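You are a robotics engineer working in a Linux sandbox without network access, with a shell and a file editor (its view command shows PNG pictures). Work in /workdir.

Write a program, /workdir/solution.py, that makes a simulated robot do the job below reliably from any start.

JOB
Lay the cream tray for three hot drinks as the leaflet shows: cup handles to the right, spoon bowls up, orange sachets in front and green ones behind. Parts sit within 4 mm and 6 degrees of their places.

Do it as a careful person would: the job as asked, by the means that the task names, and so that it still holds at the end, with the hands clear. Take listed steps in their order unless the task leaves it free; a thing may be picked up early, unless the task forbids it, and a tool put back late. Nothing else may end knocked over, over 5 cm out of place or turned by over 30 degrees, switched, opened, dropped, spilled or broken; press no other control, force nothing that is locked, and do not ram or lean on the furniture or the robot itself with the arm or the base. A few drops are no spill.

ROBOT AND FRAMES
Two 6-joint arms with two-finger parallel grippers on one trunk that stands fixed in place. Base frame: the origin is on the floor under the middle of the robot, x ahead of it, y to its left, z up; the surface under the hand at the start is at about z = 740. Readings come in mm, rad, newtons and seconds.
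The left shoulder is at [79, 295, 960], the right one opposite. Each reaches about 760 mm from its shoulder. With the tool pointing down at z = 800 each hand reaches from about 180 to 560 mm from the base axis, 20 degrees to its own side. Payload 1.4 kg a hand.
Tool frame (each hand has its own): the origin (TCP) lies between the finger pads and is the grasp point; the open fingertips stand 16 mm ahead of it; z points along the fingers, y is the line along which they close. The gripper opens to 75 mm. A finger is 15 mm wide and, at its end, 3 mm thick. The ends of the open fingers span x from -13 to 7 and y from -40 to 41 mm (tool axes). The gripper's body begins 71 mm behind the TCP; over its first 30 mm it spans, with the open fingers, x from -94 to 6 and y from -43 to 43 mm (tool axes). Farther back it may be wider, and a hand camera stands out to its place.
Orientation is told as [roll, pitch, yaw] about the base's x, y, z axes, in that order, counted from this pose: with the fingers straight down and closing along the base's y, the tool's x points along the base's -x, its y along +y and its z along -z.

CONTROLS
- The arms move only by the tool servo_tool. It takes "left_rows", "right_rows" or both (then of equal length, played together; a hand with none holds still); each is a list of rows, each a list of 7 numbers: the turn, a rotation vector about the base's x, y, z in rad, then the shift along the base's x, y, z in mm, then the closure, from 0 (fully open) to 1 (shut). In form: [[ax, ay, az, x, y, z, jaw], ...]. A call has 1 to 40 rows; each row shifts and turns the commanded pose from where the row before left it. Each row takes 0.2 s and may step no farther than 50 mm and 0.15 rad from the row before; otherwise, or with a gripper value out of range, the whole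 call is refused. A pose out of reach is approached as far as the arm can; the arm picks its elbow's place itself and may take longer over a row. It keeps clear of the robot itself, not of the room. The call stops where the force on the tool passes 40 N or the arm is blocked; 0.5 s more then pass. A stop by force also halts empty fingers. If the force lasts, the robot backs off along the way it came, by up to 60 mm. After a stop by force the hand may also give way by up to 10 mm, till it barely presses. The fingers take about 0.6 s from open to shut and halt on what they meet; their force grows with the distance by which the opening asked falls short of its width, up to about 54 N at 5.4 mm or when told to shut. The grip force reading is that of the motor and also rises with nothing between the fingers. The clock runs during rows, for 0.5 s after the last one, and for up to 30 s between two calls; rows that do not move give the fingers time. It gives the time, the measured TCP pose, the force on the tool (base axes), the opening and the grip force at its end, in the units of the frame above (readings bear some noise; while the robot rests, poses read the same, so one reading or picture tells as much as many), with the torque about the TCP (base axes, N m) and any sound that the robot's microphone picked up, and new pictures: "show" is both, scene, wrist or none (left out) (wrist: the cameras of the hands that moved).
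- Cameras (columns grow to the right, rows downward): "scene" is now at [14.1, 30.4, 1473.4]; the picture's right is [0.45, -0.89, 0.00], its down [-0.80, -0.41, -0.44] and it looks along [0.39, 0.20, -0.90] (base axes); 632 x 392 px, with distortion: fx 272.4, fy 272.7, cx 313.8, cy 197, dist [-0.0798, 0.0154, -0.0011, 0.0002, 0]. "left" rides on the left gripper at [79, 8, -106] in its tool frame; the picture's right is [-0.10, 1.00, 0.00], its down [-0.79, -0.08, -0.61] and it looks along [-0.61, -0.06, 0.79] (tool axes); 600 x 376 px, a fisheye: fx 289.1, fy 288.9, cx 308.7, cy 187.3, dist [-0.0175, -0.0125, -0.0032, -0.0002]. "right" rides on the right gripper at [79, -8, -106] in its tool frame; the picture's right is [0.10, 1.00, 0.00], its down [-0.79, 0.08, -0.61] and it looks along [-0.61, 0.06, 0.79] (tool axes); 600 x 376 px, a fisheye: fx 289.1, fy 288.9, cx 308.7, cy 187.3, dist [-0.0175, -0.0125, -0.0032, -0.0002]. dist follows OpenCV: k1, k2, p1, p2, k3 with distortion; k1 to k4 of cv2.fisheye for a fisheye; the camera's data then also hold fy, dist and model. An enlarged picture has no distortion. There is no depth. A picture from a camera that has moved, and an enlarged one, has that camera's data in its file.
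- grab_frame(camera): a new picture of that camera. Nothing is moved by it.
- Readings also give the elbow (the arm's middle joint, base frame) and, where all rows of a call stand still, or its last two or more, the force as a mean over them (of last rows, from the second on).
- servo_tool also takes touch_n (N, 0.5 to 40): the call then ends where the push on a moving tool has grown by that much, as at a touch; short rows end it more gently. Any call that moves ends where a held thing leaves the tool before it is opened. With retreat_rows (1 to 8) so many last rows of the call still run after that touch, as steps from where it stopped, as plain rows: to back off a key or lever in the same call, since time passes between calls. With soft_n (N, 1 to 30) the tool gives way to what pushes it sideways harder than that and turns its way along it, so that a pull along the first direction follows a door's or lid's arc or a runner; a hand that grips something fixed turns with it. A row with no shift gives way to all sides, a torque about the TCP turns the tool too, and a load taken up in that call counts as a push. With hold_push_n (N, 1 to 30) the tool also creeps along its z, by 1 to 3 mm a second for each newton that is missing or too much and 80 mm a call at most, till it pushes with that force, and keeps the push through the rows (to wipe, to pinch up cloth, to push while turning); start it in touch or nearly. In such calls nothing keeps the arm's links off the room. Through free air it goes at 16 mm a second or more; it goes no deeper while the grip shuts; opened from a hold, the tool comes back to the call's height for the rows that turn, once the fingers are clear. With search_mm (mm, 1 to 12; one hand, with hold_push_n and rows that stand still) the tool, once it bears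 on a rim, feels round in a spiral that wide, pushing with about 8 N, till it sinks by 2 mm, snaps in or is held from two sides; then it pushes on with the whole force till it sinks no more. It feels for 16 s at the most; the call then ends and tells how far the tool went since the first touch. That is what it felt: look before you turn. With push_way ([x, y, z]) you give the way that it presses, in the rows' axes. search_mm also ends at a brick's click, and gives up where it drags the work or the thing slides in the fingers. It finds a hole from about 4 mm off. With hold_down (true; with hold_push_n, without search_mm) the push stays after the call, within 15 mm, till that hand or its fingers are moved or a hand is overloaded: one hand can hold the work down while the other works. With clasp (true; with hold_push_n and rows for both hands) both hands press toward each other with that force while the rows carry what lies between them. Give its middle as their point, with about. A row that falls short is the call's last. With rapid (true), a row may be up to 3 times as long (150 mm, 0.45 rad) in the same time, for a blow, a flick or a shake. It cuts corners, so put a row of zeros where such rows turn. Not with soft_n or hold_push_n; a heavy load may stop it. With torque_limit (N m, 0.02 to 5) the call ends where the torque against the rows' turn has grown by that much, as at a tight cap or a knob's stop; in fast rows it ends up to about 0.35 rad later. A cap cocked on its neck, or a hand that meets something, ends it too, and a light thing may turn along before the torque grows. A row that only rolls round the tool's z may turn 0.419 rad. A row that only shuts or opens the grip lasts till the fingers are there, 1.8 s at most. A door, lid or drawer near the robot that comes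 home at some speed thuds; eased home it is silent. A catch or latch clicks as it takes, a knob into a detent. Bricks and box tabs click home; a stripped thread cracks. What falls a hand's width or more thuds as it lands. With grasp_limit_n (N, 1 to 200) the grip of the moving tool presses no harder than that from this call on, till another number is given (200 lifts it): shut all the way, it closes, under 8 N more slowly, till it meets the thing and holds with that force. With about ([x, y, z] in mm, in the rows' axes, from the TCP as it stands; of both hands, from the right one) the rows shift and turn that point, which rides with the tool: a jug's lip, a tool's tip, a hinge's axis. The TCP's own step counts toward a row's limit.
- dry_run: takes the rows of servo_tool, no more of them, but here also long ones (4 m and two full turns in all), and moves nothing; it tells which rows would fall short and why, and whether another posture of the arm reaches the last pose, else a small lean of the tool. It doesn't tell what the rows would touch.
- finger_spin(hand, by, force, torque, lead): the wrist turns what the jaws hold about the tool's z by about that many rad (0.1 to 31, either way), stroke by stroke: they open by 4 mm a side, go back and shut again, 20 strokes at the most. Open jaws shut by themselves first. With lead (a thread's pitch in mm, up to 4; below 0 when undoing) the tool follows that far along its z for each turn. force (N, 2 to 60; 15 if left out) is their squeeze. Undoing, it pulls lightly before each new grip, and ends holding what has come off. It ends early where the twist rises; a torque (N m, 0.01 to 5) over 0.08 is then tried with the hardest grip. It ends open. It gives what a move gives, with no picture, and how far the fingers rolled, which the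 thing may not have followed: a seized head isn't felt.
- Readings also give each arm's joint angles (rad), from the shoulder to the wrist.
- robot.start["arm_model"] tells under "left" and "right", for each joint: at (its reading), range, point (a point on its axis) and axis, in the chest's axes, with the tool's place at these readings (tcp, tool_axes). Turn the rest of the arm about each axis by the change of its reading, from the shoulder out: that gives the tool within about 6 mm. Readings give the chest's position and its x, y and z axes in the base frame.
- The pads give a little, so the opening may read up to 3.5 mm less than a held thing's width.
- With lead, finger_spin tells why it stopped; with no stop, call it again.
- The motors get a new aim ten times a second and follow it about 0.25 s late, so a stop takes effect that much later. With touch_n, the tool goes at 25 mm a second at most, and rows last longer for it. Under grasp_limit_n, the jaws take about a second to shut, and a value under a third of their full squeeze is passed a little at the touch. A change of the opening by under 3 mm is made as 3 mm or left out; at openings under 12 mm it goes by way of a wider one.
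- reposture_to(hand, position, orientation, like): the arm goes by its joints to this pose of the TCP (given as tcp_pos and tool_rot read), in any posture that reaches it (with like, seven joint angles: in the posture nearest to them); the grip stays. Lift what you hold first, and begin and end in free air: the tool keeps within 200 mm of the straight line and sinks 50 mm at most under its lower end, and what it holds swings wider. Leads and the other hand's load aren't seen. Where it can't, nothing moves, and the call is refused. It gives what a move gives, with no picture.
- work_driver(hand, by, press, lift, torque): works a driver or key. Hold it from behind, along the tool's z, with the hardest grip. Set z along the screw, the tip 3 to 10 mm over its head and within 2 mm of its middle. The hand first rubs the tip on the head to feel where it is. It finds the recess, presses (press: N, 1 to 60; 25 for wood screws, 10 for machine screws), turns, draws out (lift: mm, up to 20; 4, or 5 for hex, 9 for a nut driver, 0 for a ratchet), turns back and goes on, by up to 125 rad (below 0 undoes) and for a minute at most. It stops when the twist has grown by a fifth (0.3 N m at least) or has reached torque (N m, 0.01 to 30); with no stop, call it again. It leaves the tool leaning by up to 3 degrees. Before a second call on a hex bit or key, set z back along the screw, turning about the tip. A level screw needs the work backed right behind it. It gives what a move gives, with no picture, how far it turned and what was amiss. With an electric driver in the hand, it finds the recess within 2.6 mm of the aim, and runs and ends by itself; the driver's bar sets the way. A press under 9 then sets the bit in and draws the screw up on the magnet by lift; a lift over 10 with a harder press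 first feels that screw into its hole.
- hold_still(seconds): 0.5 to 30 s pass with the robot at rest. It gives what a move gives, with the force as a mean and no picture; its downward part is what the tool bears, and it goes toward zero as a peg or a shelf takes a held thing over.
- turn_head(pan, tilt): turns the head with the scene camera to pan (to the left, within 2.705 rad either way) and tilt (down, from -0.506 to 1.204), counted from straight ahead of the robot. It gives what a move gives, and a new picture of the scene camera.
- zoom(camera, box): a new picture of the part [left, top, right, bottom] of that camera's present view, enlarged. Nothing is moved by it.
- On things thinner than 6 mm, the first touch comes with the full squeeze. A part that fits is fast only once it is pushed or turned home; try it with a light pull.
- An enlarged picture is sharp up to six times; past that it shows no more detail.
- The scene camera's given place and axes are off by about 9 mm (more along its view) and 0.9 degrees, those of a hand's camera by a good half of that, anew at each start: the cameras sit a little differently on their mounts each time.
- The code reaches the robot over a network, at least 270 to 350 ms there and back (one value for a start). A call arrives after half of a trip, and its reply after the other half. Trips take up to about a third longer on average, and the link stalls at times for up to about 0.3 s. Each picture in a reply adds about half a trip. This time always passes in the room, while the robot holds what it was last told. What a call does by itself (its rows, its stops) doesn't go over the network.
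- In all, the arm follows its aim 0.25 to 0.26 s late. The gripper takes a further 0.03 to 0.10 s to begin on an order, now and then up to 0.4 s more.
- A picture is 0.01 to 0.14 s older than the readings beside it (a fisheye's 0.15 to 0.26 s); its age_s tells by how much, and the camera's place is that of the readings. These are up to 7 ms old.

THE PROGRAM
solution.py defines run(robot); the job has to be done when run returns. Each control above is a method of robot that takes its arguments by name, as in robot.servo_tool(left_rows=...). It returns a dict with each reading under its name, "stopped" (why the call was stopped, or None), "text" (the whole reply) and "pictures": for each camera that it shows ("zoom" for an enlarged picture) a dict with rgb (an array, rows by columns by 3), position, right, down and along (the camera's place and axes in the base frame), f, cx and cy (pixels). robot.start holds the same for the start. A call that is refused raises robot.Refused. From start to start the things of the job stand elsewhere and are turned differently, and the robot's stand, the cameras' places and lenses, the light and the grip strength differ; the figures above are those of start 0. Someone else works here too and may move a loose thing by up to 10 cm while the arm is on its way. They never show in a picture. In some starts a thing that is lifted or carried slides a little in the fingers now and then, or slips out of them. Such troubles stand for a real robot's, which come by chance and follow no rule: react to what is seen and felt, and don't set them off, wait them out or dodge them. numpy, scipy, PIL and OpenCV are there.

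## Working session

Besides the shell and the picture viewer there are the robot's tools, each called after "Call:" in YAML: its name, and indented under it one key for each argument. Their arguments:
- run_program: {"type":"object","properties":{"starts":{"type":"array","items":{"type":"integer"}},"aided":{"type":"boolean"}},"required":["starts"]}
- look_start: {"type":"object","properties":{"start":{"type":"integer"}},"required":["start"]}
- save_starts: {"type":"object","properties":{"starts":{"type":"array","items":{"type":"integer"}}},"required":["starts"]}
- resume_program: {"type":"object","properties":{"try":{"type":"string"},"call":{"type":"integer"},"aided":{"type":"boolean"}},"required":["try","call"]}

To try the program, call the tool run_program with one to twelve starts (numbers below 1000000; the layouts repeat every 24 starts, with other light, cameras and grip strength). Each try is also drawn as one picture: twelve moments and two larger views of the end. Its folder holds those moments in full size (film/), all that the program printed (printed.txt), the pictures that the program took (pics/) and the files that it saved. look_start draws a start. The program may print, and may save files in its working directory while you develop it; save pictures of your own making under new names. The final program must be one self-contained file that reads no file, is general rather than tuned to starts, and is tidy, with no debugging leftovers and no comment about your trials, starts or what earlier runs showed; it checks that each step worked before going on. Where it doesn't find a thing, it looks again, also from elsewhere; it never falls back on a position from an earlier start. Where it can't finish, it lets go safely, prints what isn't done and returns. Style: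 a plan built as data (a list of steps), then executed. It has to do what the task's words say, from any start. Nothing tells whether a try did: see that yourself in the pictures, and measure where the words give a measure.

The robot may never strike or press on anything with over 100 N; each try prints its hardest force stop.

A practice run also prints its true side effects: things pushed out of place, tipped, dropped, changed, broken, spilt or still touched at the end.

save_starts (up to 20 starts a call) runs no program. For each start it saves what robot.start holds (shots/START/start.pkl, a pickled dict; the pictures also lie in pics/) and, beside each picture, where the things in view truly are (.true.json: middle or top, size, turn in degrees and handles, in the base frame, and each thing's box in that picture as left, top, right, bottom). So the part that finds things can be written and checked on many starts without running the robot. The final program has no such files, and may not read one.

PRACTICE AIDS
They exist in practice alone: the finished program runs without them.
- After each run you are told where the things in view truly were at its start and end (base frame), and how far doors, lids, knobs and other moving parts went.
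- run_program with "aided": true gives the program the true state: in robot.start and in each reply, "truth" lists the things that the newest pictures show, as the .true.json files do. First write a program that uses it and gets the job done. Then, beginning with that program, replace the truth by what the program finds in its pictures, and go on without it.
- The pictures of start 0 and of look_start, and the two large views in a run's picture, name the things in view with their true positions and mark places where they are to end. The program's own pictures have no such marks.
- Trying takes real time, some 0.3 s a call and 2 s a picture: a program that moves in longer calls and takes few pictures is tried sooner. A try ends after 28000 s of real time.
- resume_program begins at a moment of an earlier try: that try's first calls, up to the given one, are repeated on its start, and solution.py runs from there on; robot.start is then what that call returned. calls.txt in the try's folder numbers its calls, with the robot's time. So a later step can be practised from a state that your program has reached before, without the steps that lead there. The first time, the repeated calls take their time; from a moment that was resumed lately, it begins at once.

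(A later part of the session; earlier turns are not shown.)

Call:
run_program:
  starts: [1,3,4,5,6,7,8,9,10,11,12]
  aided: true

```text
start 1: the program ran to its end; ended at 22 s after 23 calls; force stops 0; side effects: none; picture: runs/011_start1/film.png
truly, at the start (base frame, mm): cream guest tray middle [466.0, 186.0, 768.0], turned -90.0 degrees; red saucer middle [413.0, 623.0, 759.0], turned 99.0 degrees; red cup middle [412.0, -79.0, 775.0], turned 60.0 degrees; green saucer middle [531.0, 476.0, 759.0], turned -90.0 degrees; green cup middle [313.0, -202.0, 775.0], turned -15.0 degrees; blue saucer middle [277.0, 480.0, 759.0], turned -3.0 degrees; blue cup middle [313.0, -84.0, 775.0], turned 10.0 degrees; small mesh holder middle [703.0, 494.0, 776.0], turned 71.0 degrees; little spoon middle [490.0, -246.0, 814.0], turned -90.0 degrees; little spoon middle [532.0, -246.0, 814.0], turned -90.0 degrees; little spoon middle [574.0, -246.0, 814.0], turned -90.0 degrees; green sachet middle [544.0, -161.0, 794.0], turned -90.0 degrees; green sachet middle [517.0, -91.0, 794.0], turned -90.0 degrees; purple sachet middle [571.0, -91.0, 794.0], turned -90.0 degrees; purple sachet middle [517.0, -161.0, 794.0], turned -90.0 degrees; orange sachet middle [571.0, -161.0, 794.0], turned -90.0 degrees
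truly, at the end (base frame, mm): cream guest tray middle [466.0, 186.0, 768.0], turned -90.0 degrees; red saucer middle [413.0, 623.0, 759.0], turned 99.0 degrees; red cup middle [412.0, -79.0, 775.0], turned 60.0 degrees; green saucer middle [531.0, 476.0, 759.0], turned -90.0 degrees; green cup middle [313.0, -202.0, 775.0], turned -15.0 degrees; blue saucer middle [277.0, 480.0, 759.0], turned -3.0 degrees; blue cup middle [313.0, -84.0, 775.0], turned 10.0 degrees; small mesh holder middle [703.0, 494.0, 776.0], turned 71.0 degrees; little spoon middle [490.0, -246.0, 814.0], turned -90.0 degrees; little spoon middle [532.0, -246.0, 814.0], turned -90.0 degrees; little spoon middle [574.0, -246.0, 814.0], turned -90.0 degrees; green sachet middle [544.0, -161.0, 794.0], turned -90.0 degrees; green sachet middle [517.0, -91.0, 794.0], turned -90.0 degrees; purple sachet middle [571.0, -91.0, 794.0], turned -90.0 degrees; purple sachet middle [517.0, -161.0, 794.0], turned -90.0 degrees; orange sachet middle [571.0, -161.0, 794.0], turned -90.0 degrees

start 3: the program ran to its end; ended at 21 s after 23 calls; force stops 0; side effects: none; picture: runs/011_start3/film.png
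truly, at the start (base frame, mm): cream guest tray middle [420.0, 220.0, 768.0], turned -90.0 degrees; red saucer middle [351.0, 688.0, 757.0], turned -168.0 degrees; red cup middle [366.0, -45.0, 775.0], turned 60.0 degrees; green saucer middle [485.0, 510.0, 759.0], turned -90.0 degrees; green cup middle [267.0, -168.0, 775.0], turned -15.0 degrees; blue saucer middle [246.0, 532.0, 759.0], turned -64.0 degrees; blue cup middle [267.0, -50.0, 775.0], turned 10.0 degrees; small mesh holder middle [691.0, 535.0, 776.0], turned 108.0 degrees; little spoon middle [444.0, -212.0, 814.0], turned -90.0 degrees; little spoon middle [486.0, -212.0, 814.0], turned -90.0 degrees; little spoon middle [528.0, -212.0, 814.0], turned -90.0 degrees; green sachet middle [498.0, -127.0, 794.0], turned -90.0 degrees; green sachet middle [471.0, -57.0, 794.0], turned -90.0 degrees; purple sachet middle [525.0, -57.0, 794.0], turned -90.0 degrees; purple sachet middle [471.0, -127.0, 794.0], turned -90.0 degrees; orange sachet middle [525.0, -127.0, 794.0], turned -90.0 degrees
truly, at the end (base frame, mm): cream guest tray middle [420.0, 220.0, 768.0], turned -90.0 degrees; red saucer middle [351.0, 688.0, 757.0], turned -168.0 degrees; red cup middle [366.0, -45.0, 775.0], turned 60.0 degrees; green saucer middle [485.0, 510.0, 759.0], turned -90.0 degrees; green cup middle [267.0, -168.0, 775.0], turned -15.0 degrees; blue saucer middle [246.0, 532.0, 759.0], turned -64.0 degrees; blue cup middle [267.0, -50.0, 775.0], turned 10.0 degrees; small mesh holder middle [691.0, 535.0, 776.0], turned 108.0 degrees; little spoon middle [444.0, -212.0, 814.0], turned -90.0 degrees; little spoon middle [486.0, -212.0, 814.0], turned -90.0 degrees; little spoon middle [528.0, -212.0, 814.0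], turned -90.0 degrees; green sachet middle [498.0, -127.0, 794.0], turned -90.0 degrees; green sachet middle [471.0, -57.0, 794.0], turned -90.0 degrees; purple sachet middle [525.0, -57.0, 794.0], turned -90.0 degrees; purple sachet middle [471.0, -127.0, 794.0], turned -90.0 degrees; orange sachet middle [525.0, -127.0, 794.0], turned -90.0 degrees

start 4: the program ran to its end; ended at 20 s after 23 calls; force stops 0; side effects: none; picture: runs/011_start4/film.png
truly, at the start (base frame, mm): cream guest tray middle [470.0, 170.0, 768.0], turned -90.0 degrees; red saucer middle [479.0, 497.0, 759.0], turned 33.0 degrees; red cup middle [416.0, -95.0, 775.0], turned 60.0 degrees; green saucer middle [650.0, 670.0, 750.0], turned -131.0 degrees; green cup middle [341.0, -207.0, 775.0], turned 0.0 degrees; blue saucer middle [300.0, 469.0, 759.0], turned -69.0 degrees; blue cup middle [317.0, -100.0, 775.0], turned 10.0 degrees; small mesh holder middle [712.0, 491.0, 776.0], turned -28.0 degrees; little spoon middle [493.0, -262.0, 814.0], turned -90.0 degrees; little spoon middle [535.0, -262.0, 814.0], turned -90.0 degrees; little spoon middle [577.0, -262.0, 814.0], turned -90.0 degrees; green sachet middle [548.0, -177.0, 794.0], turned -90.0 degrees; green sachet middle [521.0, -107.0, 794.0], turned -90.0 degrees; purple sachet middle [575.0, -107.0, 794.0], turned -90.0 degrees; purple sachet middle [521.0, -177.0, 794.0], turned -90.0 degrees; orange sachet middle [575.0, -177.0, 794.0], turned -90.0 degrees
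truly, at the end (base frame, mm): cream guest tray middle [470.0, 170.0, 768.0], turned -90.0 degrees; red saucer middle [479.0, 497.0, 759.0], turned 33.0 degrees; red cup middle [416.0, -95.0, 775.0], turned 60.0 degrees; green saucer middle [650.0, 670.0, 750.0], turned -131.0 degrees; green cup middle [341.0, -207.0, 775.0], turned 0.0 degrees; blue saucer middle [300.0, 469.0, 759.0], turned -69.0 degrees; blue cup middle [317.0, -100.0, 775.0], turned 10.0 degrees; small mesh holder middle [712.0, 491.0, 776.0], turned -28.0 degrees; little spoon middle [493.0, -262.0, 814.0], turned -90.0 degrees; little spoon middle [535.0, -262.0, 814.0], turned -90.0 degrees; little spoon middle [577.0, -262.0, 814.0], turned -90.0 degrees; green sachet middle [548.0, -177.0, 794.0], turned -90.0 degrees; green sachet middle [521.0, -107.0, 794.0], turned -90.0 degrees; purple sachet middle [575.0, -107.0, 794.0], turned -90.0 degrees; purple sachet middle [521.0, -177.0, 794.0], turned -90.0 degrees; orange sachet middle [575.0, -177.0, 794.0], turned -90.0 degrees

start 5: the program ran to its end; ended at 20 s after 23 calls; force stops 0; side effects: none; picture: runs/011_start5/film.png
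truly, at the start (base frame, mm): cream guest tray middle [416.0, 235.0, 768.0], turned -91.0 degrees; red saucer middle [367.0, 676.0, 759.0], turned -120.0 degrees; red cup middle [359.0, -29.0, 775.0], turned 59.0 degrees; green saucer middle [584.0, 574.0, 755.0], turned -20.0 degrees; green cup middle [258.0, -151.0, 775.0], turned -16.0 degrees; blue saucer middle [265.0, 522.0, 759.0], turned -91.0 degrees; blue cup middle [260.0, -33.0, 775.0], turned 9.0 degrees; small mesh holder middle [528.0, 743.0, 776.0], turned 164.0 degrees; little spoon middle [435.0, -197.0, 814.0], turned -91.0 degrees; little spoon middle [477.0, -198.0, 814.0], turned -91.0 degrees; little spoon middle [519.0, -198.0, 814.0], turned -91.0 degrees; green sachet middle [490.0, -113.0, 794.0], turned -91.0 degrees; green sachet middle [464.0, -42.0, 794.0], turned -91.0 degrees; purple sachet middle [518.0, -43.0, 794.0], turned -91.0 degrees; purple sachet middle [463.0, -112.0, 794.0], turned -91.0 degrees; orange sachet middle [517.0, -113.0, 794.0], turned -91.0 degrees
truly, at the end (base frame, mm): cream guest tray middle [416.0, 235.0, 768.0], turned -91.0 degrees; red saucer middle [367.0, 676.0, 759.0], turned -120.0 degrees; red cup middle [359.0, -29.0, 775.0], turned 59.0 degrees; green saucer middle [584.0, 574.0, 755.0], turned -20.0 degrees; green cup middle [258.0, -151.0, 775.0], turned -16.0 degrees; blue saucer middle [265.0, 522.0, 759.0], turned -91.0 degrees; blue cup middle [260.0, -33.0, 775.0], turned 9.0 degrees; small mesh holder middle [528.0, 743.0, 776.0], turned 164.0 degrees; little spoon middle [435.0, -197.0, 814.0], turned -91.0 degrees; little spoon middle [477.0, -198.0, 814.0], turned -91.0 degrees; little spoon middle [519.0, -198.0, 814.0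], turned -91.0 degrees; green sachet middle [490.0, -113.0, 794.0], turned -91.0 degrees; green sachet middle [464.0, -42.0, 794.0], turned -91.0 degrees; purple sachet middle [518.0, -43.0, 794.0], turned -91.0 degrees; purple sachet middle [463.0, -112.0, 794.0], turned -91.0 degrees; orange sachet middle [517.0, -113.0, 794.0], turned -91.0 degrees

start 6: the program ran to its end; ended at 20 s after 23 calls; force stops 0; side effects: none; picture: runs/011_start6/film.png
truly, at the start (base frame, mm): cream guest tray middle [420.0, 170.0, 768.0], turned -90.0 degrees; red saucer middle [245.0, 668.0, 752.0], turned 2.0 degrees; red cup middle [366.0, -95.0, 775.0], turned 60.0 degrees; green saucer middle [485.0, 460.0, 759.0], turned -90.0 degrees; green cup middle [267.0, -218.0, 775.0], turned -15.0 degrees; blue saucer middle [265.0, 455.0, 759.0], turned -90.0 degrees; blue cup middle [267.0, -100.0, 775.0], turned 10.0 degrees; small mesh holder middle [654.0, 546.0, 776.0], turned -131.0 degrees; little spoon middle [444.0, -262.0, 814.0], turned -90.0 degrees; little spoon middle [486.0, -262.0, 814.0], turned -90.0 degrees; little spoon middle [528.0, -262.0, 814.0], turned -90.0 degrees; green sachet middle [498.0, -177.0, 794.0], turned -90.0 degrees; green sachet middle [471.0, -107.0, 794.0], turned -90.0 degrees; purple sachet middle [525.0, -107.0, 794.0], turned -90.0 degrees; purple sachet middle [471.0, -177.0, 794.0], turned -90.0 degrees; orange sachet middle [525.0, -177.0, 794.0], turned -90.0 degrees
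truly, at the end (base frame, mm): cream guest tray middle [420.0, 170.0, 768.0], turned -90.0 degrees; red saucer middle [245.0, 668.0, 752.0], turned 2.0 degrees; red cup middle [366.0, -95.0, 775.0], turned 60.0 degrees; green saucer middle [485.0, 460.0, 759.0], turned -90.0 degrees; green cup middle [267.0, -218.0, 775.0], turned -15.0 degrees; blue saucer middle [265.0, 455.0, 759.0], turned -90.0 degrees; blue cup middle [267.0, -100.0, 775.0], turned 10.0 degrees; small mesh holder middle [654.0, 546.0, 776.0], turned -131.0 degrees; little spoon middle [444.0, -262.0, 814.0], turned -90.0 degrees; little spoon middle [486.0, -262.0, 814.0], turned -90.0 degrees; little spoon middle [528.0, -262.0, 814.0], turned -90.0 degrees; green sachet middle [498.0, -177.0, 794.0], turned -90.0 degrees; green sachet middle [471.0, -107.0, 794.0], turned -90.0 degrees; purple sachet middle [525.0, -107.0, 794.0], turned -90.0 degrees; purple sachet middle [471.0, -177.0, 794.0], turned -90.0 degrees; orange sachet middle [525.0, -177.0, 794.0], turned -90.0 degrees

start 7: the program ran to its end; ended at 21 s after 23 calls; force stops 0; side effects: none; picture: runs/011_start7/film.png
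truly, at the start (base frame, mm): cream guest tray middle [416.0, 301.0, 768.0], turned -91.0 degrees; red saucer middle [379.0, 788.0, 755.0], turned -156.0 degrees; red cup middle [359.0, 37.0, 775.0], turned 59.0 degrees; green saucer middle [484.0, 590.0, 759.0], turned -91.0 degrees; green cup middle [259.0, -86.0, 775.0], turned -16.0 degrees; blue saucer middle [264.0, 587.0, 759.0], turned -91.0 degrees; blue cup middle [260.0, 32.0, 775.0], turned 9.0 degrees; small mesh holder middle [550.0, 744.0, 785.0], turned -39.0 degrees; little spoon middle [435.0, -131.0, 814.0], turned -91.0 degrees; little spoon middle [477.0, -132.0, 814.0], turned -91.0 degrees; little spoon middle [519.0, -132.0, 814.0], turned -91.0 degrees; green sachet middle [491.0, -47.0, 794.0], turned -91.0 degrees; green sachet middle [464.0, 23.0, 794.0], turned -91.0 degrees; purple sachet middle [518.0, 23.0, 794.0], turned -91.0 degrees; purple sachet middle [464.0, -47.0, 794.0], turned -91.0 degrees; orange sachet middle [518.0, -47.0, 794.0], turned -91.0 degrees
truly, at the end (base frame, mm): cream guest tray middle [416.0, 301.0, 768.0], turned -91.0 degrees; red saucer middle [379.0, 788.0, 755.0], turned -156.0 degrees; red cup middle [359.0, 37.0, 775.0], turned 59.0 degrees; green saucer middle [484.0, 590.0, 759.0], turned -91.0 degrees; green cup middle [259.0, -86.0, 775.0], turned -16.0 degrees; blue saucer middle [264.0, 587.0, 759.0], turned -91.0 degrees; blue cup middle [260.0, 32.0, 775.0], turned 9.0 degrees; small mesh holder middle [550.0, 744.0, 785.0], turned -39.0 degrees; little spoon middle [435.0, -131.0, 814.0], turned -91.0 degrees; little spoon middle [477.0, -132.0, 814.0], turned -91.0 degrees; little spoon middle [519.0, -132.0, 814.0], turned -91.0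 degrees; green sachet middle [491.0, -47.0, 794.0], turned -91.0 degrees; green sachet middle [464.0, 23.0, 794.0], turned -91.0 degrees; purple sachet middle [518.0, 23.0, 794.0], turned -91.0 degrees; purple sachet middle [464.0, -47.0, 794.0], turned -91.0 degrees; orange sachet middle [518.0, -47.0, 794.0], turned -91.0 degrees

start 8: the program ran to its end; ended at 20 s after 23 calls; force stops 0; side effects: none; picture: runs/011_start8/film.png
truly, at the start (base frame, mm): cream guest tray middle [412.0, 152.0, 768.0], turned -90.0 degrees; red saucer middle [366.0, 695.0, 750.0], turned -51.0 degrees; red cup middle [359.0, -113.0, 775.0], turned 60.0 degrees; green saucer middle [453.0, 488.0, 759.0], turned 173.0 degrees; green cup middle [284.0, -245.0, 775.0], turned 50.0 degrees; blue saucer middle [257.0, 437.0, 759.0], turned -90.0 degrees; blue cup middle [260.0, -118.0, 775.0], turned 10.0 degrees; small mesh holder middle [651.0, 488.0, 776.0], turned 13.0 degrees; little spoon middle [437.0, -280.0, 814.0], turned -90.0 degrees; little spoon middle [479.0, -280.0, 814.0], turned -90.0 degrees; little spoon middle [521.0, -280.0, 814.0], turned -90.0 degrees; green sachet middle [491.0, -195.0, 794.0], turned -90.0 degrees; green sachet middle [464.0, -125.0, 794.0], turned -90.0 degrees; purple sachet middle [518.0, -125.0, 794.0], turned -90.0 degrees; purple sachet middle [464.0, -195.0, 794.0], turned -90.0 degrees; orange sachet middle [518.0, -195.0, 794.0], turned -90.0 degrees
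truly, at the end (base frame, mm): cream guest tray middle [412.0, 152.0, 768.0], turned -90.0 degrees; red saucer middle [366.0, 695.0, 750.0], turned -51.0 degrees; red cup middle [359.0, -113.0, 775.0], turned 60.0 degrees; green saucer middle [453.0, 488.0, 759.0], turned 173.0 degrees; green cup middle [284.0, -245.0, 775.0], turned 50.0 degrees; blue saucer middle [257.0, 437.0, 759.0], turned -90.0 degrees; blue cup middle [260.0, -118.0, 775.0], turned 10.0 degrees; small mesh holder middle [651.0, 488.0, 776.0], turned 13.0 degrees; little spoon middle [437.0, -280.0, 814.0], turned -90.0 degrees; little spoon middle [479.0, -280.0, 814.0], turned -90.0 degrees; little spoon middle [521.0, -280.0, 814.0], turned -90.0 degrees; green sachet middle [491.0, -195.0, 794.0], turned -90.0 degrees; green sachet middle [464.0, -125.0, 794.0], turned -90.0 degrees; purple sachet middle [518.0, -125.0, 794.0], turned -90.0 degrees; purple sachet middle [464.0, -195.0, 794.0], turned -90.0 degrees; orange sachet middle [518.0, -195.0, 794.0], turned -90.0 degrees

start 9: the program ran to its end; ended at 21 s after 23 calls; force stops 0; side effects: none; picture: runs/011_start9/film.png
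truly, at the start (base frame, mm): cream guest tray middle [420.0, 220.0, 768.0], turned -90.0 degrees; red saucer middle [367.0, 684.0, 758.0], turned -104.0 degrees; red cup middle [366.0, -45.0, 775.0], turned 60.0 degrees; green saucer middle [485.0, 510.0, 759.0], turned -90.0 degrees; green cup middle [267.0, -168.0, 775.0], turned -15.0 degrees; blue saucer middle [265.0, 505.0, 759.0], turned -90.0 degrees; blue cup middle [267.0, -50.0, 775.0], turned 10.0 degrees; small mesh holder middle [607.0, 672.0, 776.0], turned 114.0 degrees; little spoon middle [444.0, -212.0, 814.0], turned -90.0 degrees; little spoon middle [486.0, -212.0, 814.0], turned -90.0 degrees; little spoon middle [528.0, -212.0, 814.0], turned -90.0 degrees; green sachet middle [498.0, -127.0, 794.0], turned -90.0 degrees; green sachet middle [471.0, -57.0, 794.0], turned -90.0 degrees; purple sachet middle [525.0, -57.0, 794.0], turned -90.0 degrees; purple sachet middle [471.0, -127.0, 794.0], turned -90.0 degrees; orange sachet middle [525.0, -127.0, 794.0], turned -90.0 degrees
truly, at the end (base frame, mm): cream guest tray middle [420.0, 220.0, 768.0], turned -90.0 degrees; red saucer middle [367.0, 684.0, 758.0], turned -104.0 degrees; red cup middle [366.0, -45.0, 775.0], turned 60.0 degrees; green saucer middle [485.0, 510.0, 759.0], turned -90.0 degrees; green cup middle [267.0, -168.0, 775.0], turned -15.0 degrees; blue saucer middle [265.0, 505.0, 759.0], turned -90.0 degrees; blue cup middle [267.0, -50.0, 775.0], turned 10.0 degrees; small mesh holder middle [607.0, 672.0, 776.0], turned 114.0 degrees; little spoon middle [444.0, -212.0, 814.0], turned -90.0 degrees; little spoon middle [486.0, -212.0, 814.0], turned -90.0 degrees; little spoon middle [528.0, -212.0, 814.0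], turned -90.0 degrees; green sachet middle [498.0, -127.0, 794.0], turned -90.0 degrees; green sachet middle [471.0, -57.0, 794.0], turned -90.0 degrees; purple sachet middle [525.0, -57.0, 794.0], turned -90.0 degrees; purple sachet middle [471.0, -127.0, 794.0], turned -90.0 degrees; orange sachet middle [525.0, -127.0, 794.0], turned -90.0 degrees

start 10: the program ran to its end; ended at 20 s after 23 calls; force stops 0; side effects: none; picture: runs/011_start10/film.png
truly, at the start (base frame, mm): cream guest tray middle [470.0, 170.0, 768.0], turned -90.0 degrees; red saucer middle [428.0, 639.0, 757.0], turned 84.0 degrees; red cup middle [416.0, -95.0, 775.0], turned 60.0 degrees; green saucer middle [535.0, 460.0, 759.0], turned -90.0 degrees; green cup middle [317.0, -218.0, 775.0], turned -15.0 degrees; blue saucer middle [315.0, 455.0, 759.0], turned -90.0 degrees; blue cup middle [317.0, -100.0, 775.0], turned 10.0 degrees; small mesh holder middle [721.0, 486.0, 776.0], turned -98.0 degrees; little spoon middle [494.0, -262.0, 814.0], turned -90.0 degrees; little spoon middle [536.0, -262.0, 814.0], turned -90.0 degrees; little spoon middle [578.0, -262.0, 814.0], turned -90.0 degrees; green sachet middle [548.0, -177.0, 794.0], turned -90.0 degrees; green sachet middle [521.0, -107.0, 794.0], turned -90.0 degrees; purple sachet middle [575.0, -107.0, 794.0], turned -90.0 degrees; purple sachet middle [521.0, -177.0, 794.0], turned -90.0 degrees; orange sachet middle [575.0, -177.0, 794.0], turned -90.0 degrees
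truly, at the end (base frame, mm): cream guest tray middle [470.0, 170.0, 768.0], turned -90.0 degrees; red saucer middle [428.0, 639.0, 757.0], turned 84.0 degrees; red cup middle [416.0, -95.0, 775.0], turned 60.0 degrees; green saucer middle [535.0, 460.0, 759.0], turned -90.0 degrees; green cup middle [317.0, -218.0, 775.0], turned -15.0 degrees; blue saucer middle [315.0, 455.0, 759.0], turned -90.0 degrees; blue cup middle [317.0, -100.0, 775.0], turned 10.0 degrees; small mesh holder middle [721.0, 486.0, 776.0], turned -98.0 degrees; little spoon middle [494.0, -262.0, 814.0], turned -90.0 degrees; little spoon middle [536.0, -262.0, 814.0], turned -90.0 degrees; little spoon middle [578.0, -262.0, 814.0], turned -90.0 degrees; green sachet middle [548.0, -177.0, 794.0], turned -90.0 degrees; green sachet middle [521.0, -107.0, 794.0], turned -90.0 degrees; purple sachet middle [575.0, -107.0, 794.0], turned -90.0 degrees; purple sachet middle [521.0, -177.0, 794.0], turned -90.0 degrees; orange sachet middle [575.0, -177.0, 794.0], turned -90.0 degrees

start 11: the program ran to its end; ended at 20 s after 23 calls; force stops 0; side effects: none; picture: runs/011_start11/film.png
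truly, at the start (base frame, mm): cream guest tray middle [420.0, 170.0, 768.0], turned -90.0 degrees; red saucer middle [360.0, 565.0, 759.0], turned -90.0 degrees; red cup middle [366.0, -95.0, 775.0], turned 60.0 degrees; green saucer middle [676.0, 500.0, 750.0], turned 74.0 degrees; green cup middle [253.0, -238.0, 775.0], turned -28.0 degrees; blue saucer middle [265.0, 455.0, 759.0], turned -90.0 degrees; blue cup middle [267.0, -100.0, 775.0], turned 10.0 degrees; small mesh holder middle [485.0, 722.0, 776.0], turned -66.0 degrees; little spoon middle [443.0, -262.0, 814.0], turned -90.0 degrees; little spoon middle [485.0, -262.0, 814.0], turned -90.0 degrees; little spoon middle [527.0, -262.0, 814.0], turned -90.0 degrees; green sachet middle [498.0, -177.0, 794.0], turned -90.0 degrees; green sachet middle [471.0, -107.0, 794.0], turned -90.0 degrees; purple sachet middle [525.0, -107.0, 794.0], turned -90.0 degrees; purple sachet middle [471.0, -177.0, 794.0], turned -90.0 degrees; orange sachet middle [525.0, -177.0, 794.0], turned -90.0 degrees
truly, at the end (base frame, mm): cream guest tray middle [420.0, 170.0, 768.0], turned -90.0 degrees; red saucer middle [360.0, 565.0, 759.0], turned -90.0 degrees; red cup middle [366.0, -95.0, 775.0], turned 60.0 degrees; green saucer middle [676.0, 500.0, 750.0], turned 74.0 degrees; green cup middle [253.0, -238.0, 775.0], turned -28.0 degrees; blue saucer middle [265.0, 455.0, 759.0], turned -90.0 degrees; blue cup middle [267.0, -100.0, 775.0], turned 10.0 degrees; small mesh holder middle [485.0, 722.0, 776.0], turned -66.0 degrees; little spoon middle [443.0, -262.0, 814.0], turned -90.0 degrees; little spoon middle [485.0, -262.0, 814.0], turned -90.0 degrees; little spoon middle [527.0, -262.0, 814.0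], turned -90.0 degrees; green sachet middle [498.0, -177.0, 794.0], turned -90.0 degrees; green sachet middle [471.0, -107.0, 794.0], turned -90.0 degrees; purple sachet middle [525.0, -107.0, 794.0], turned -90.0 degrees; purple sachet middle [471.0, -177.0, 794.0], turned -90.0 degrees; orange sachet middle [525.0, -177.0, 794.0], turned -90.0 degrees

start 12: the program ran to its end; ended at 22 s after 23 calls; force stops 0; side effects: none; picture: runs/011_start12/film.png
truly, at the start (base frame, mm): cream guest tray middle [470.0, 170.0, 768.0], turned -90.0 degrees; red saucer middle [432.0, 674.0, 750.0], turned -14.0 degrees; red cup middle [416.0, -95.0, 775.0], turned 60.0 degrees; green saucer middle [708.0, 490.0, 750.0], turned -84.0 degrees; green cup middle [330.0, -225.0, 775.0], turned -36.0 degrees; blue saucer middle [364.0, 454.0, 759.0], turned 68.0 degrees; blue cup middle [317.0, -100.0, 775.0], turned 10.0 degrees; small mesh holder middle [620.0, 695.0, 776.0], turned 16.0 degrees; little spoon middle [493.0, -262.0, 814.0], turned -90.0 degrees; little spoon middle [535.0, -262.0, 814.0], turned -90.0 degrees; little spoon middle [577.0, -262.0, 814.0], turned -90.0 degrees; green sachet middle [548.0, -177.0, 794.0], turned -90.0 degrees; green sachet middle [521.0, -107.0, 794.0], turned -90.0 degrees; purple sachet middle [575.0, -107.0, 794.0], turned -90.0 degrees; purple sachet middle [521.0, -177.0, 794.0], turned -90.0 degrees; orange sachet middle [575.0, -177.0, 794.0], turned -90.0 degrees
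truly, at the end (base frame, mm): cream guest tray middle [470.0, 170.0, 768.0], turned -90.0 degrees; red saucer middle [432.0, 674.0, 750.0], turned -14.0 degrees; red cup middle [416.0, -95.0, 775.0], turned 60.0 degrees; green saucer middle [708.0, 490.0, 750.0], turned -84.0 degrees; green cup middle [330.0, -225.0, 775.0], turned -36.0 degrees; blue saucer middle [364.0, 454.0, 759.0], turned 68.0 degrees; blue cup middle [317.0, -100.0, 775.0], turned 10.0 degrees; small mesh holder middle [620.0, 695.0, 776.0], turned 16.0 degrees; little spoon middle [493.0, -262.0, 814.0], turned -90.0 degrees; little spoon middle [535.0, -262.0, 814.0], turned -90.0 degrees; little spoon middle [577.0, -262.0, 814.0], turned -90.0 degrees; green sachet middle [548.0, -177.0, 794.0], turned -90.0 degrees; green sachet middle [521.0, -107.0, 794.0], turned -90.0 degrees; purple sachet middle [575.0, -107.0, 794.0], turned -90.0 degrees; purple sachet middle [521.0, -177.0, 794.0], turned -90.0 degrees; orange sachet middle [575.0, -177.0, 794.0], turned -90.0 degrees
```

```bash
cd /workdir && ls && wc -l src/*.py dev/*.py
```

```text
dev
m.png
m0.png
m1.png
m2.png
m3.png
mont.py
pics
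runs
shots
solution.py
src
start0
summ.py
   81 src/a_geom.py
  249 src/b_arm.py
  226 src/c_view.py
   63 src/d_models.py
   35 dev/armfit.py
   93 dev/base0.py
   55 dev/fingercal.py
   29 dev/kin0.py
   15 dev/lib.py
   45 dev/shape.py
   16 dev/t.py
   74 dev/traycal.py
   83 dev/x_geo.py
   13 dev/x_sur.py
   21 dev/x_trk.py
 1098 total
```

```bash
cd /workdir && cat src/a_geom.py src/b_arm.py
```

```text
from dataclasses import dataclass, field
from itertools import product

import cv2
import numpy as np
from scipy.spatial.transform import Rotation

# ------------------------------------------------------------------ geometry
# Poses are 4 x 4 matrices, lengths are in mm.

X, Y, Z = np.eye(3)
DEG = np.pi / 180


def unit(v):
    v = np.asarray(v, float)
    return v / np.maximum(np.linalg.norm(v, axis=-1, keepdims=True), 1e-9)


def pose(position=(0, 0, 0), rotation=None):
    T = np.zeros(np.shape(position)[:-1] + (4, 4)) + np.eye(4)
    T[..., :3, 3] = position
    if rotation is not None:
        T[..., :3, :3] = rotation
    return T


def rotvec_matrix(v):
    return cv2.Rodrigues(np.asarray(v, float))[0]


def rotvec(R):
    return Rotation.from_matrix(R[:3, :3]).as_rotvec()


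def shift(x=0.0, y=0.0, z=0.0):
    return pose((x, y, z))


def turn(axis, degrees):
    return pose(rotation=rotvec_matrix(axis * degrees * DEG))


def inverse(T):
    return pose(-T[:3, :3].T @ T[:3, 3], T[:3, :3].T)


def apply(T, points):
    points = np.asarray(points, float)
    return points @ np.swapaxes(T[..., :3, :3], -1, -2) + (T[..., None, :3, 3] if points.ndim > 1 else T[..., :3, 3])


def nudged(T, delta):
    """T shifted by delta[:3] (mm) and turned about its own origin by delta[3:] (degrees), in outer axes."""
    return pose(T[:3, 3] + delta[:3], rotvec_matrix(np.asarray(delta[3:]) * DEG) @ T[:3, :3])


def difference(A, B):
    """The delta for which nudged(B, delta) is A."""
    return np.r_[A[:3, 3] - B[:3, 3], rotvec(A[:3, :3] @ B[:3, :3].T) / DEG]


def yaw_of(T):
    return np.arctan2(T[1, 0] - T[0, 1], T[0, 0] + T[1, 1]) / DEG


def tilt_of(T):
    return np.arccos(np.clip(T[2, 2], -1, 1)) / DEG


def wrap(degrees, period=360.0):
    return (degrees + period / 2) % period - period / 2


def upright(x, y, z, yaw=0.0):
    return shift(x, y, z) @ turn(Z, yaw)


def norm(v):
    return float(np.linalg.norm(v))


# ------------------------------------------------------------------ arm kinematics

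DOWN = pose(rotation=np.diag([-1.0, 1.0, -1.0]))
LIMITS = np.array([[-2.58, 3.01], [-1.535, 2.059], [0.035, 3.054], [-1.535, 1.535], [0.035, 3.106], [-2.059, 2.059]])
UPPER_ARM, FOREARM, FOREARM_BEND, WRIST_LINK = 264.0, np.hypot(60, 245), np.arctan2(60, 245), 74.0
WRIST_IN_TOOL = np.array([-44.0, 0.0, -166.3])

ARM_SPHERES = {0: [(70, 0, 930, 55)],
               1: [(80, 0, z, 48) for z in range(970, 1230, 42)],
               2: [(70, 0, 1240, 52), (25, 0, 1280, 45)] + [(20, 0, z, 40) for z in range(1315, 1480, 38)],
               3: [(-5, 0, 1505, 36), (-35, 0, 1543, 38)],
               4: [(20, 0, 1543, 38)]}


def hand_spheres(width):
    """Spheres (x, y, z, radius) that fill the gripper and its camera, in the tool frame."""
    balls = []
    for z, back, thickness in ((14, -6, 3), (9, -10, 4), (3, -15, 5.2), (-4, -21, 6.2), (-12, -29, 7.6), (-21, -37, 11),
                               (-31, -46, 15), (-42, -62, 20), (-56, -92, 23.5)):
        r = thickness / 2
        for x in np.linspace(back + r, 6.3 - r, int(np.ceil((6.3 - back) / max(5, thickness))) + (z < -25)):
            balls += [(x, s * (width / 2 + r), z, r) for s in (1, -1)]
    balls += [(x, y, -76, 15) for x in np.linspace(-82, -7, 5) for y in np.linspace(-29, 29, 4)]
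    balls += [(-44, 0, z, 31) for z in (-103, -130)] + [(-82, 0, -98, 16)]
    balls += [(x, 0, -119, 11) for x in range(-5, 70, 16)] + [(83, 0, -119, 27)]
    return np.array(balls, float)


def moved_spheres(T, spheres):
    centres = apply(T, spheres[:, :3])
    return np.concatenate([centres, np.broadcast_to(spheres[:, 3:], centres[..., :1].shape)], -1)


class Chain:
    """Forward and closed-form inverse kinematics of one arm; side is 1 for the left one, -1 for the right."""

    def __init__(self, side):
        self.side = side
        self.points = np.array([[60, 0, 919], [80, 0, 960], [80, 0, 1224], [20, 0, 1469], [20, 0, 1543],
                                [20, 0, 1543]]) + 300.0 * side * Y
        self.axes = np.array([-side * Z, Y, Y, Y, -side * X, Y])
        self.generators = [np.cross(np.eye(3), axis) for axis in self.axes]
        self.rest = pose((64, 133.7 * side, 1543), np.array([X, -side * Z, side * Y]))

    def links(self, q):
        """The motion of each link from its place at zero angles, for angles (..., 6)."""
        T, moves = np.eye(4), []
        for i, (point, K) in enumerate(zip(self.points, self.generators)):
            angle = np.asarray(q)[..., i, None, None]
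            R = np.eye(3) + np.sin(angle) * K + (1 - np.cos(angle)) * (K @ K)
            T = T @ pose(point - R @ point, R)
            moves.append(T)
        return moves

    def tool(self, q):
        return self.links(q)[-1] @ self.rest

    def spheres(self, q):
        """Spheres (x, y, z, radius) that fill the arm up to the wrist."""
        moves = self.links(q)
        return np.concatenate([moved_spheres(moves[link], np.array(balls, float) + [0, 300 * self.side, 0, 0])
                               for link, balls in ARM_SPHERES.items()], -2)

    def joints(self, T):
        """Joint angles for tool poses (..., 4, 4), and by how many mm the arm could still stretch."""
        R, s = T[..., :3, :3], self.side
        wrist = T[..., :3, 3] + R @ WRIST_IN_TOOL - [60, 300 * s, 960]
        heading = np.arctan2(wrist[..., 1], wrist[..., 0])
        out = np.stack([np.cos(heading), np.sin(heading), 0 * heading], -1)
        across = np.cross(Z, out)
        z = R[..., 2]
        z_out = (z * out).sum(-1)
        pitch = np.arctan2(z_out, z[..., 2]) % (2 * np.pi)
        yaw = np.arctan2(np.hypot(z_out, z[..., 2]), -s * (z * across).sum(-1))
        r = (wrist * out).sum(-1) - 20 - WRIST_LINK * np.sin(pitch)
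        h = wrist[..., 2] - WRIST_LINK * np.cos(pitch)
        span = np.hypot(r, h)
        bend = np.arccos(np.clip((span ** 2 - UPPER_ARM ** 2 - FOREARM ** 2) / (2 * UPPER_ARM * FOREARM), -1, 1))
        shoulder = np.arctan2(r, h) - np.arctan2(FOREARM * np.sin(bend), UPPER_ARM + FOREARM * np.cos(bend))
        elbow = bend + FOREARM_BEND
        x0 = np.cos(pitch)[..., None] * out - np.sin(pitch)[..., None] * Z
        roll = -s * np.arctan2((R[..., 0] * np.cross(z, x0)).sum(-1), (R[..., 0] * x0).sum(-1))
        return (np.stack([-s * heading, shoulder, elbow, pitch - shoulder - elbow, yaw, roll], -1),
                UPPER_ARM + FOREARM - span)


# The readings come from the motors. What lies between them and the true hand is estimated from the hand camera:
# joint offsets, place of the arm's base, camera mount, sag under weight, backlash, and a rest that fades with motion.
OFFSET, BASE, MOUNT, SAG, BACKLASH, REST = (slice(6 * i, 6 * i + 6) for i in range(6))
ERROR_MEAN = np.r_[np.zeros(18), 0, 0.02, 0.09, 0.35, 0.3, 0, -.09, -.05, 0, -.05, -.11, -.12, np.zeros(6)]
REST_SPREAD = np.array([0.7, 0.7, 0.6, 0.12, 0.12, 0.14])
ERROR_SPREAD = np.r_[1.0, 1.2, 1.2, 2.5, 2.0, 2.5, 12, 12, 5, 0.6, 0.7, 0.8, 5, 5, 5, 0.2, 0.15, 0.2,
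                     1e-3, 0.05, 0.08, 0.25, 0.4, 0.1, np.full(6, 0.04), REST_SPREAD]
LINK_MASSES = ((1, (80, 0, 1090), 1.2), (2, (50, 0, 1350), 1.0), (3, (0, 0, 1520), 0.45), (4, (20, -10, 1543), 0.4),
               (5, (25, -80, 1543), 0.7))
FULL_OPENING = 75.0


class Trouble(Exception):
    """Something did not go as planned."""


class Arm:
    """One arm: its readings, the estimate of where its hand truly is, and its motions."""

    def __init__(self, robot, name):
        self.robot, self.name = robot, name
        self.side = 1 if name == "left" else -1
        self.chain = Chain(self.side)
        s = self.side
        self.drawn_mount = pose((79.5, 8 * s, -106), Rotation.from_matrix(
            np.array([[-.098 * s, .995, 0], [-.788, -.078 * s, -.611], [-.608, -.06 * s, .792]]).T).as_matrix())
        self.errors, self.covariance = ERROR_MEAN.copy(), np.diag(ERROR_SPREAD ** 2)
        self.q, self.play = None, np.zeros(6)
        self.read(robot.start)
        self.command = self.reading.copy()
        self.closure = float(np.clip(1 - self.width / FULL_OPENING, 0, 1))
        self.force_limit = None
        self.held, self.grasp = None, None

    def read(self, reply):
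        name = self.name
        rotation = Rotation.from_euler("xyz", reply[name + "_tool_rot"]).as_matrix()
        self.reading = pose(reply[name + "_tcp_pos"], rotation) @ DOWN
        self.width = float(reply[name + "_grip_width"])
        self.force = np.array(reply[name + "_wrist_force"], float)
        q = np.delete(np.array(reply[name + "_joint angles"], float), 2)
        if self.q is not None:
            self.play = np.clip(self.play + (q - self.q) / 0.004, -1, 1)
            keep = np.ones(len(self.errors))
            keep[REST] = np.exp(-norm(q - self.q) / 0.6)
            self.errors *= keep
            self.covariance *= np.outer(keep, keep)
            self.covariance[REST, REST] += np.diag((1 - keep[REST] ** 2) * REST_SPREAD ** 2)
        self.q = q

    def weight_torques(self, q):
        moves, chain = self.chain.links(q), self.chain
        torques = np.zeros(6)
        for link, centre, mass in LINK_MASSES:
            at = apply(moves[link], np.multiply(centre, [1, self.side, 1]) + 300 * self.side * Y)
            for j in range(1, link + 1):
                lever, axis = (at - apply(moves[j], chain.points[j])) / 1000, moves[j][:3, :3] @ chain.axes[j]
                torques[j] += 9.81 * mass * (axis[1] * lever[0] - axis[0] * lever[1])
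        return torques

    def true_pose(self, reading, q, errors=None, torques=None):
        """Where the tool truly is when the motors read this pose and these angles."""
        e = self.errors if errors is None else errors
        torques = self.weight_torques(q) if torques is None else torques
        bent = q + DEG * (e[OFFSET] + e[SAG] * torques + e[BACKLASH] * self.play)
        base = shift(60, 300 * self.side, 960)
        T = nudged(base, e[BASE]) @ inverse(base) @ self.chain.tool(bent) @ inverse(self.chain.tool(q)) @ reading
        return nudged(T, e[REST])

    @property
    def tool(self):
        return self.true_pose(self.reading, self.q)

    @property
    def mount(self):
        return nudged(self.drawn_mount, self.errors[MOUNT])

    def as_read(self, target):
        """The pose that the motors read when the tool truly is at the target."""
        T = target
        for _ in range(3):
            T = T @ inverse(self.true_pose(T, self.chain.joints(T)[0])) @ target
        return T

    def camera_belief(self):
        """The camera's estimated pose, and how it depends on the error parameters."""
        torques = self.weight_torques(self.q)

        def camera(e):
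            return self.true_pose(self.reading, self.q, e, torques) @ nudged(self.drawn_mount, e[MOUNT])
        C = camera(self.errors)
        steps = 0.01 * np.eye(len(self.errors))
        return C, np.array([difference(camera(self.errors + d), C) / 0.01 for d in steps]).T

    def learn(self, jacobian, mean, covariance):
        """Take in what a fit found about a quantity that depends on the error parameters as the jacobian tells."""
        before = jacobian @ self.covariance @ jacobian.T
        gain = self.covariance @ jacobian.T @ np.linalg.inv(before)
        self.errors = self.errors + gain @ mean
        self.covariance = self.covariance - gain @ (before - covariance) @ gain.T

    def play_rows(self, commands, rest=1, **options):
        """Lead the commanded pose through these poses, one row each. Returns why it was cut short, if it was."""
        commands = list(commands)
        commands += [commands[-1] if commands else self.command] * rest
        for first in range(0, len(commands), 40):
            rows = []
            for T in commands[first:first + 40]:
                d = difference(T, self.command)
                rows.append([float(v) for v in (*d[3:] * DEG, *d[:3], self.closure)])
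                self.command = T
            reply = self.robot.servo_tool(**{self.name + "_rows": rows}, **options)
            self.read(reply)
            short = [v for k, v in reply.items() if k.startswith(self.name + " hand") and isinstance(v, str)]
            if reply["stopped"] or short:
                self.command = self.reading.copy()
                return reply["stopped"] or short[0]
        return None

    def follow(self, path, pace=30.0, rest=1, keep_lead=False, **options):
        """Go along true tool poses at up to pace mm a row, easing in and out."""
        lead = difference(self.command, self.aim) if keep_lead else np.zeros(6)
        poses = [self.command] + [nudged(self.as_read(T), lead) for T in path]
        gaps = [difference(b, a) for a, b in zip(poses, poses[1:])]
        angles = self.chain.joints(np.array(poses))[0]
        lengths = [max(norm(d[:3]), 6 * norm(d[3:]), 200 * np.abs(a).max(), 1e-6)
                   for d, a in zip(gaps, np.diff(angles, axis=0))]
        marks = np.r_[0, np.cumsum(lengths)]
        count = 1
        while True:
            speed = np.minimum(1, np.minimum(np.arange(1, count + 1), np.arange(count, 0, -1)) / 3)
            if speed.sum() * pace >= marks[-1]:
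                break
            count += 1
        commands = []
        for s in np.cumsum(speed) / speed.sum() * marks[-1]:
            i = min(np.searchsorted(marks, s) - 1, len(gaps) - 1)
            commands.append(nudged(poses[i], gaps[i] * (s - marks[i]) / lengths[i]))
        self.aim = self.as_read(path[-1])
        return self.play_rows(commands, rest, **options)

    def settle(self, target, point=(0, 0, 0), within=0.6, degrees=0.7, tries=6):
        """The joints stick: push the command on until this point of the tool is at its place. Returns the miss."""
        at = shift(*point)
        for attempt in range(tries + 1):
            miss = difference(target @ at, self.tool @ at)
            if attempt == tries or (norm(miss[:3]) < within and norm(miss[3:]) < degrees):
                break
            step = np.r_[np.clip(0.8 * miss[:3], -4, 4), np.clip(0.8 * miss[3:], -1.5, 1.5)]
            if self.play_rows([nudged(self.command @ at, step) @ inverse(at)]):
                break
        self.aim = self.as_read(target)
        return miss

    def open_to(self, width, rest=3):
        self.closure = float(np.clip(1 - width / FULL_OPENING, 0, 1))
        self.play_rows([], rest)

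    def squeeze(self, newtons):
        self.closure = 1.0
        self.play_rows([], 6, grasp_limit_n=newtons)
```

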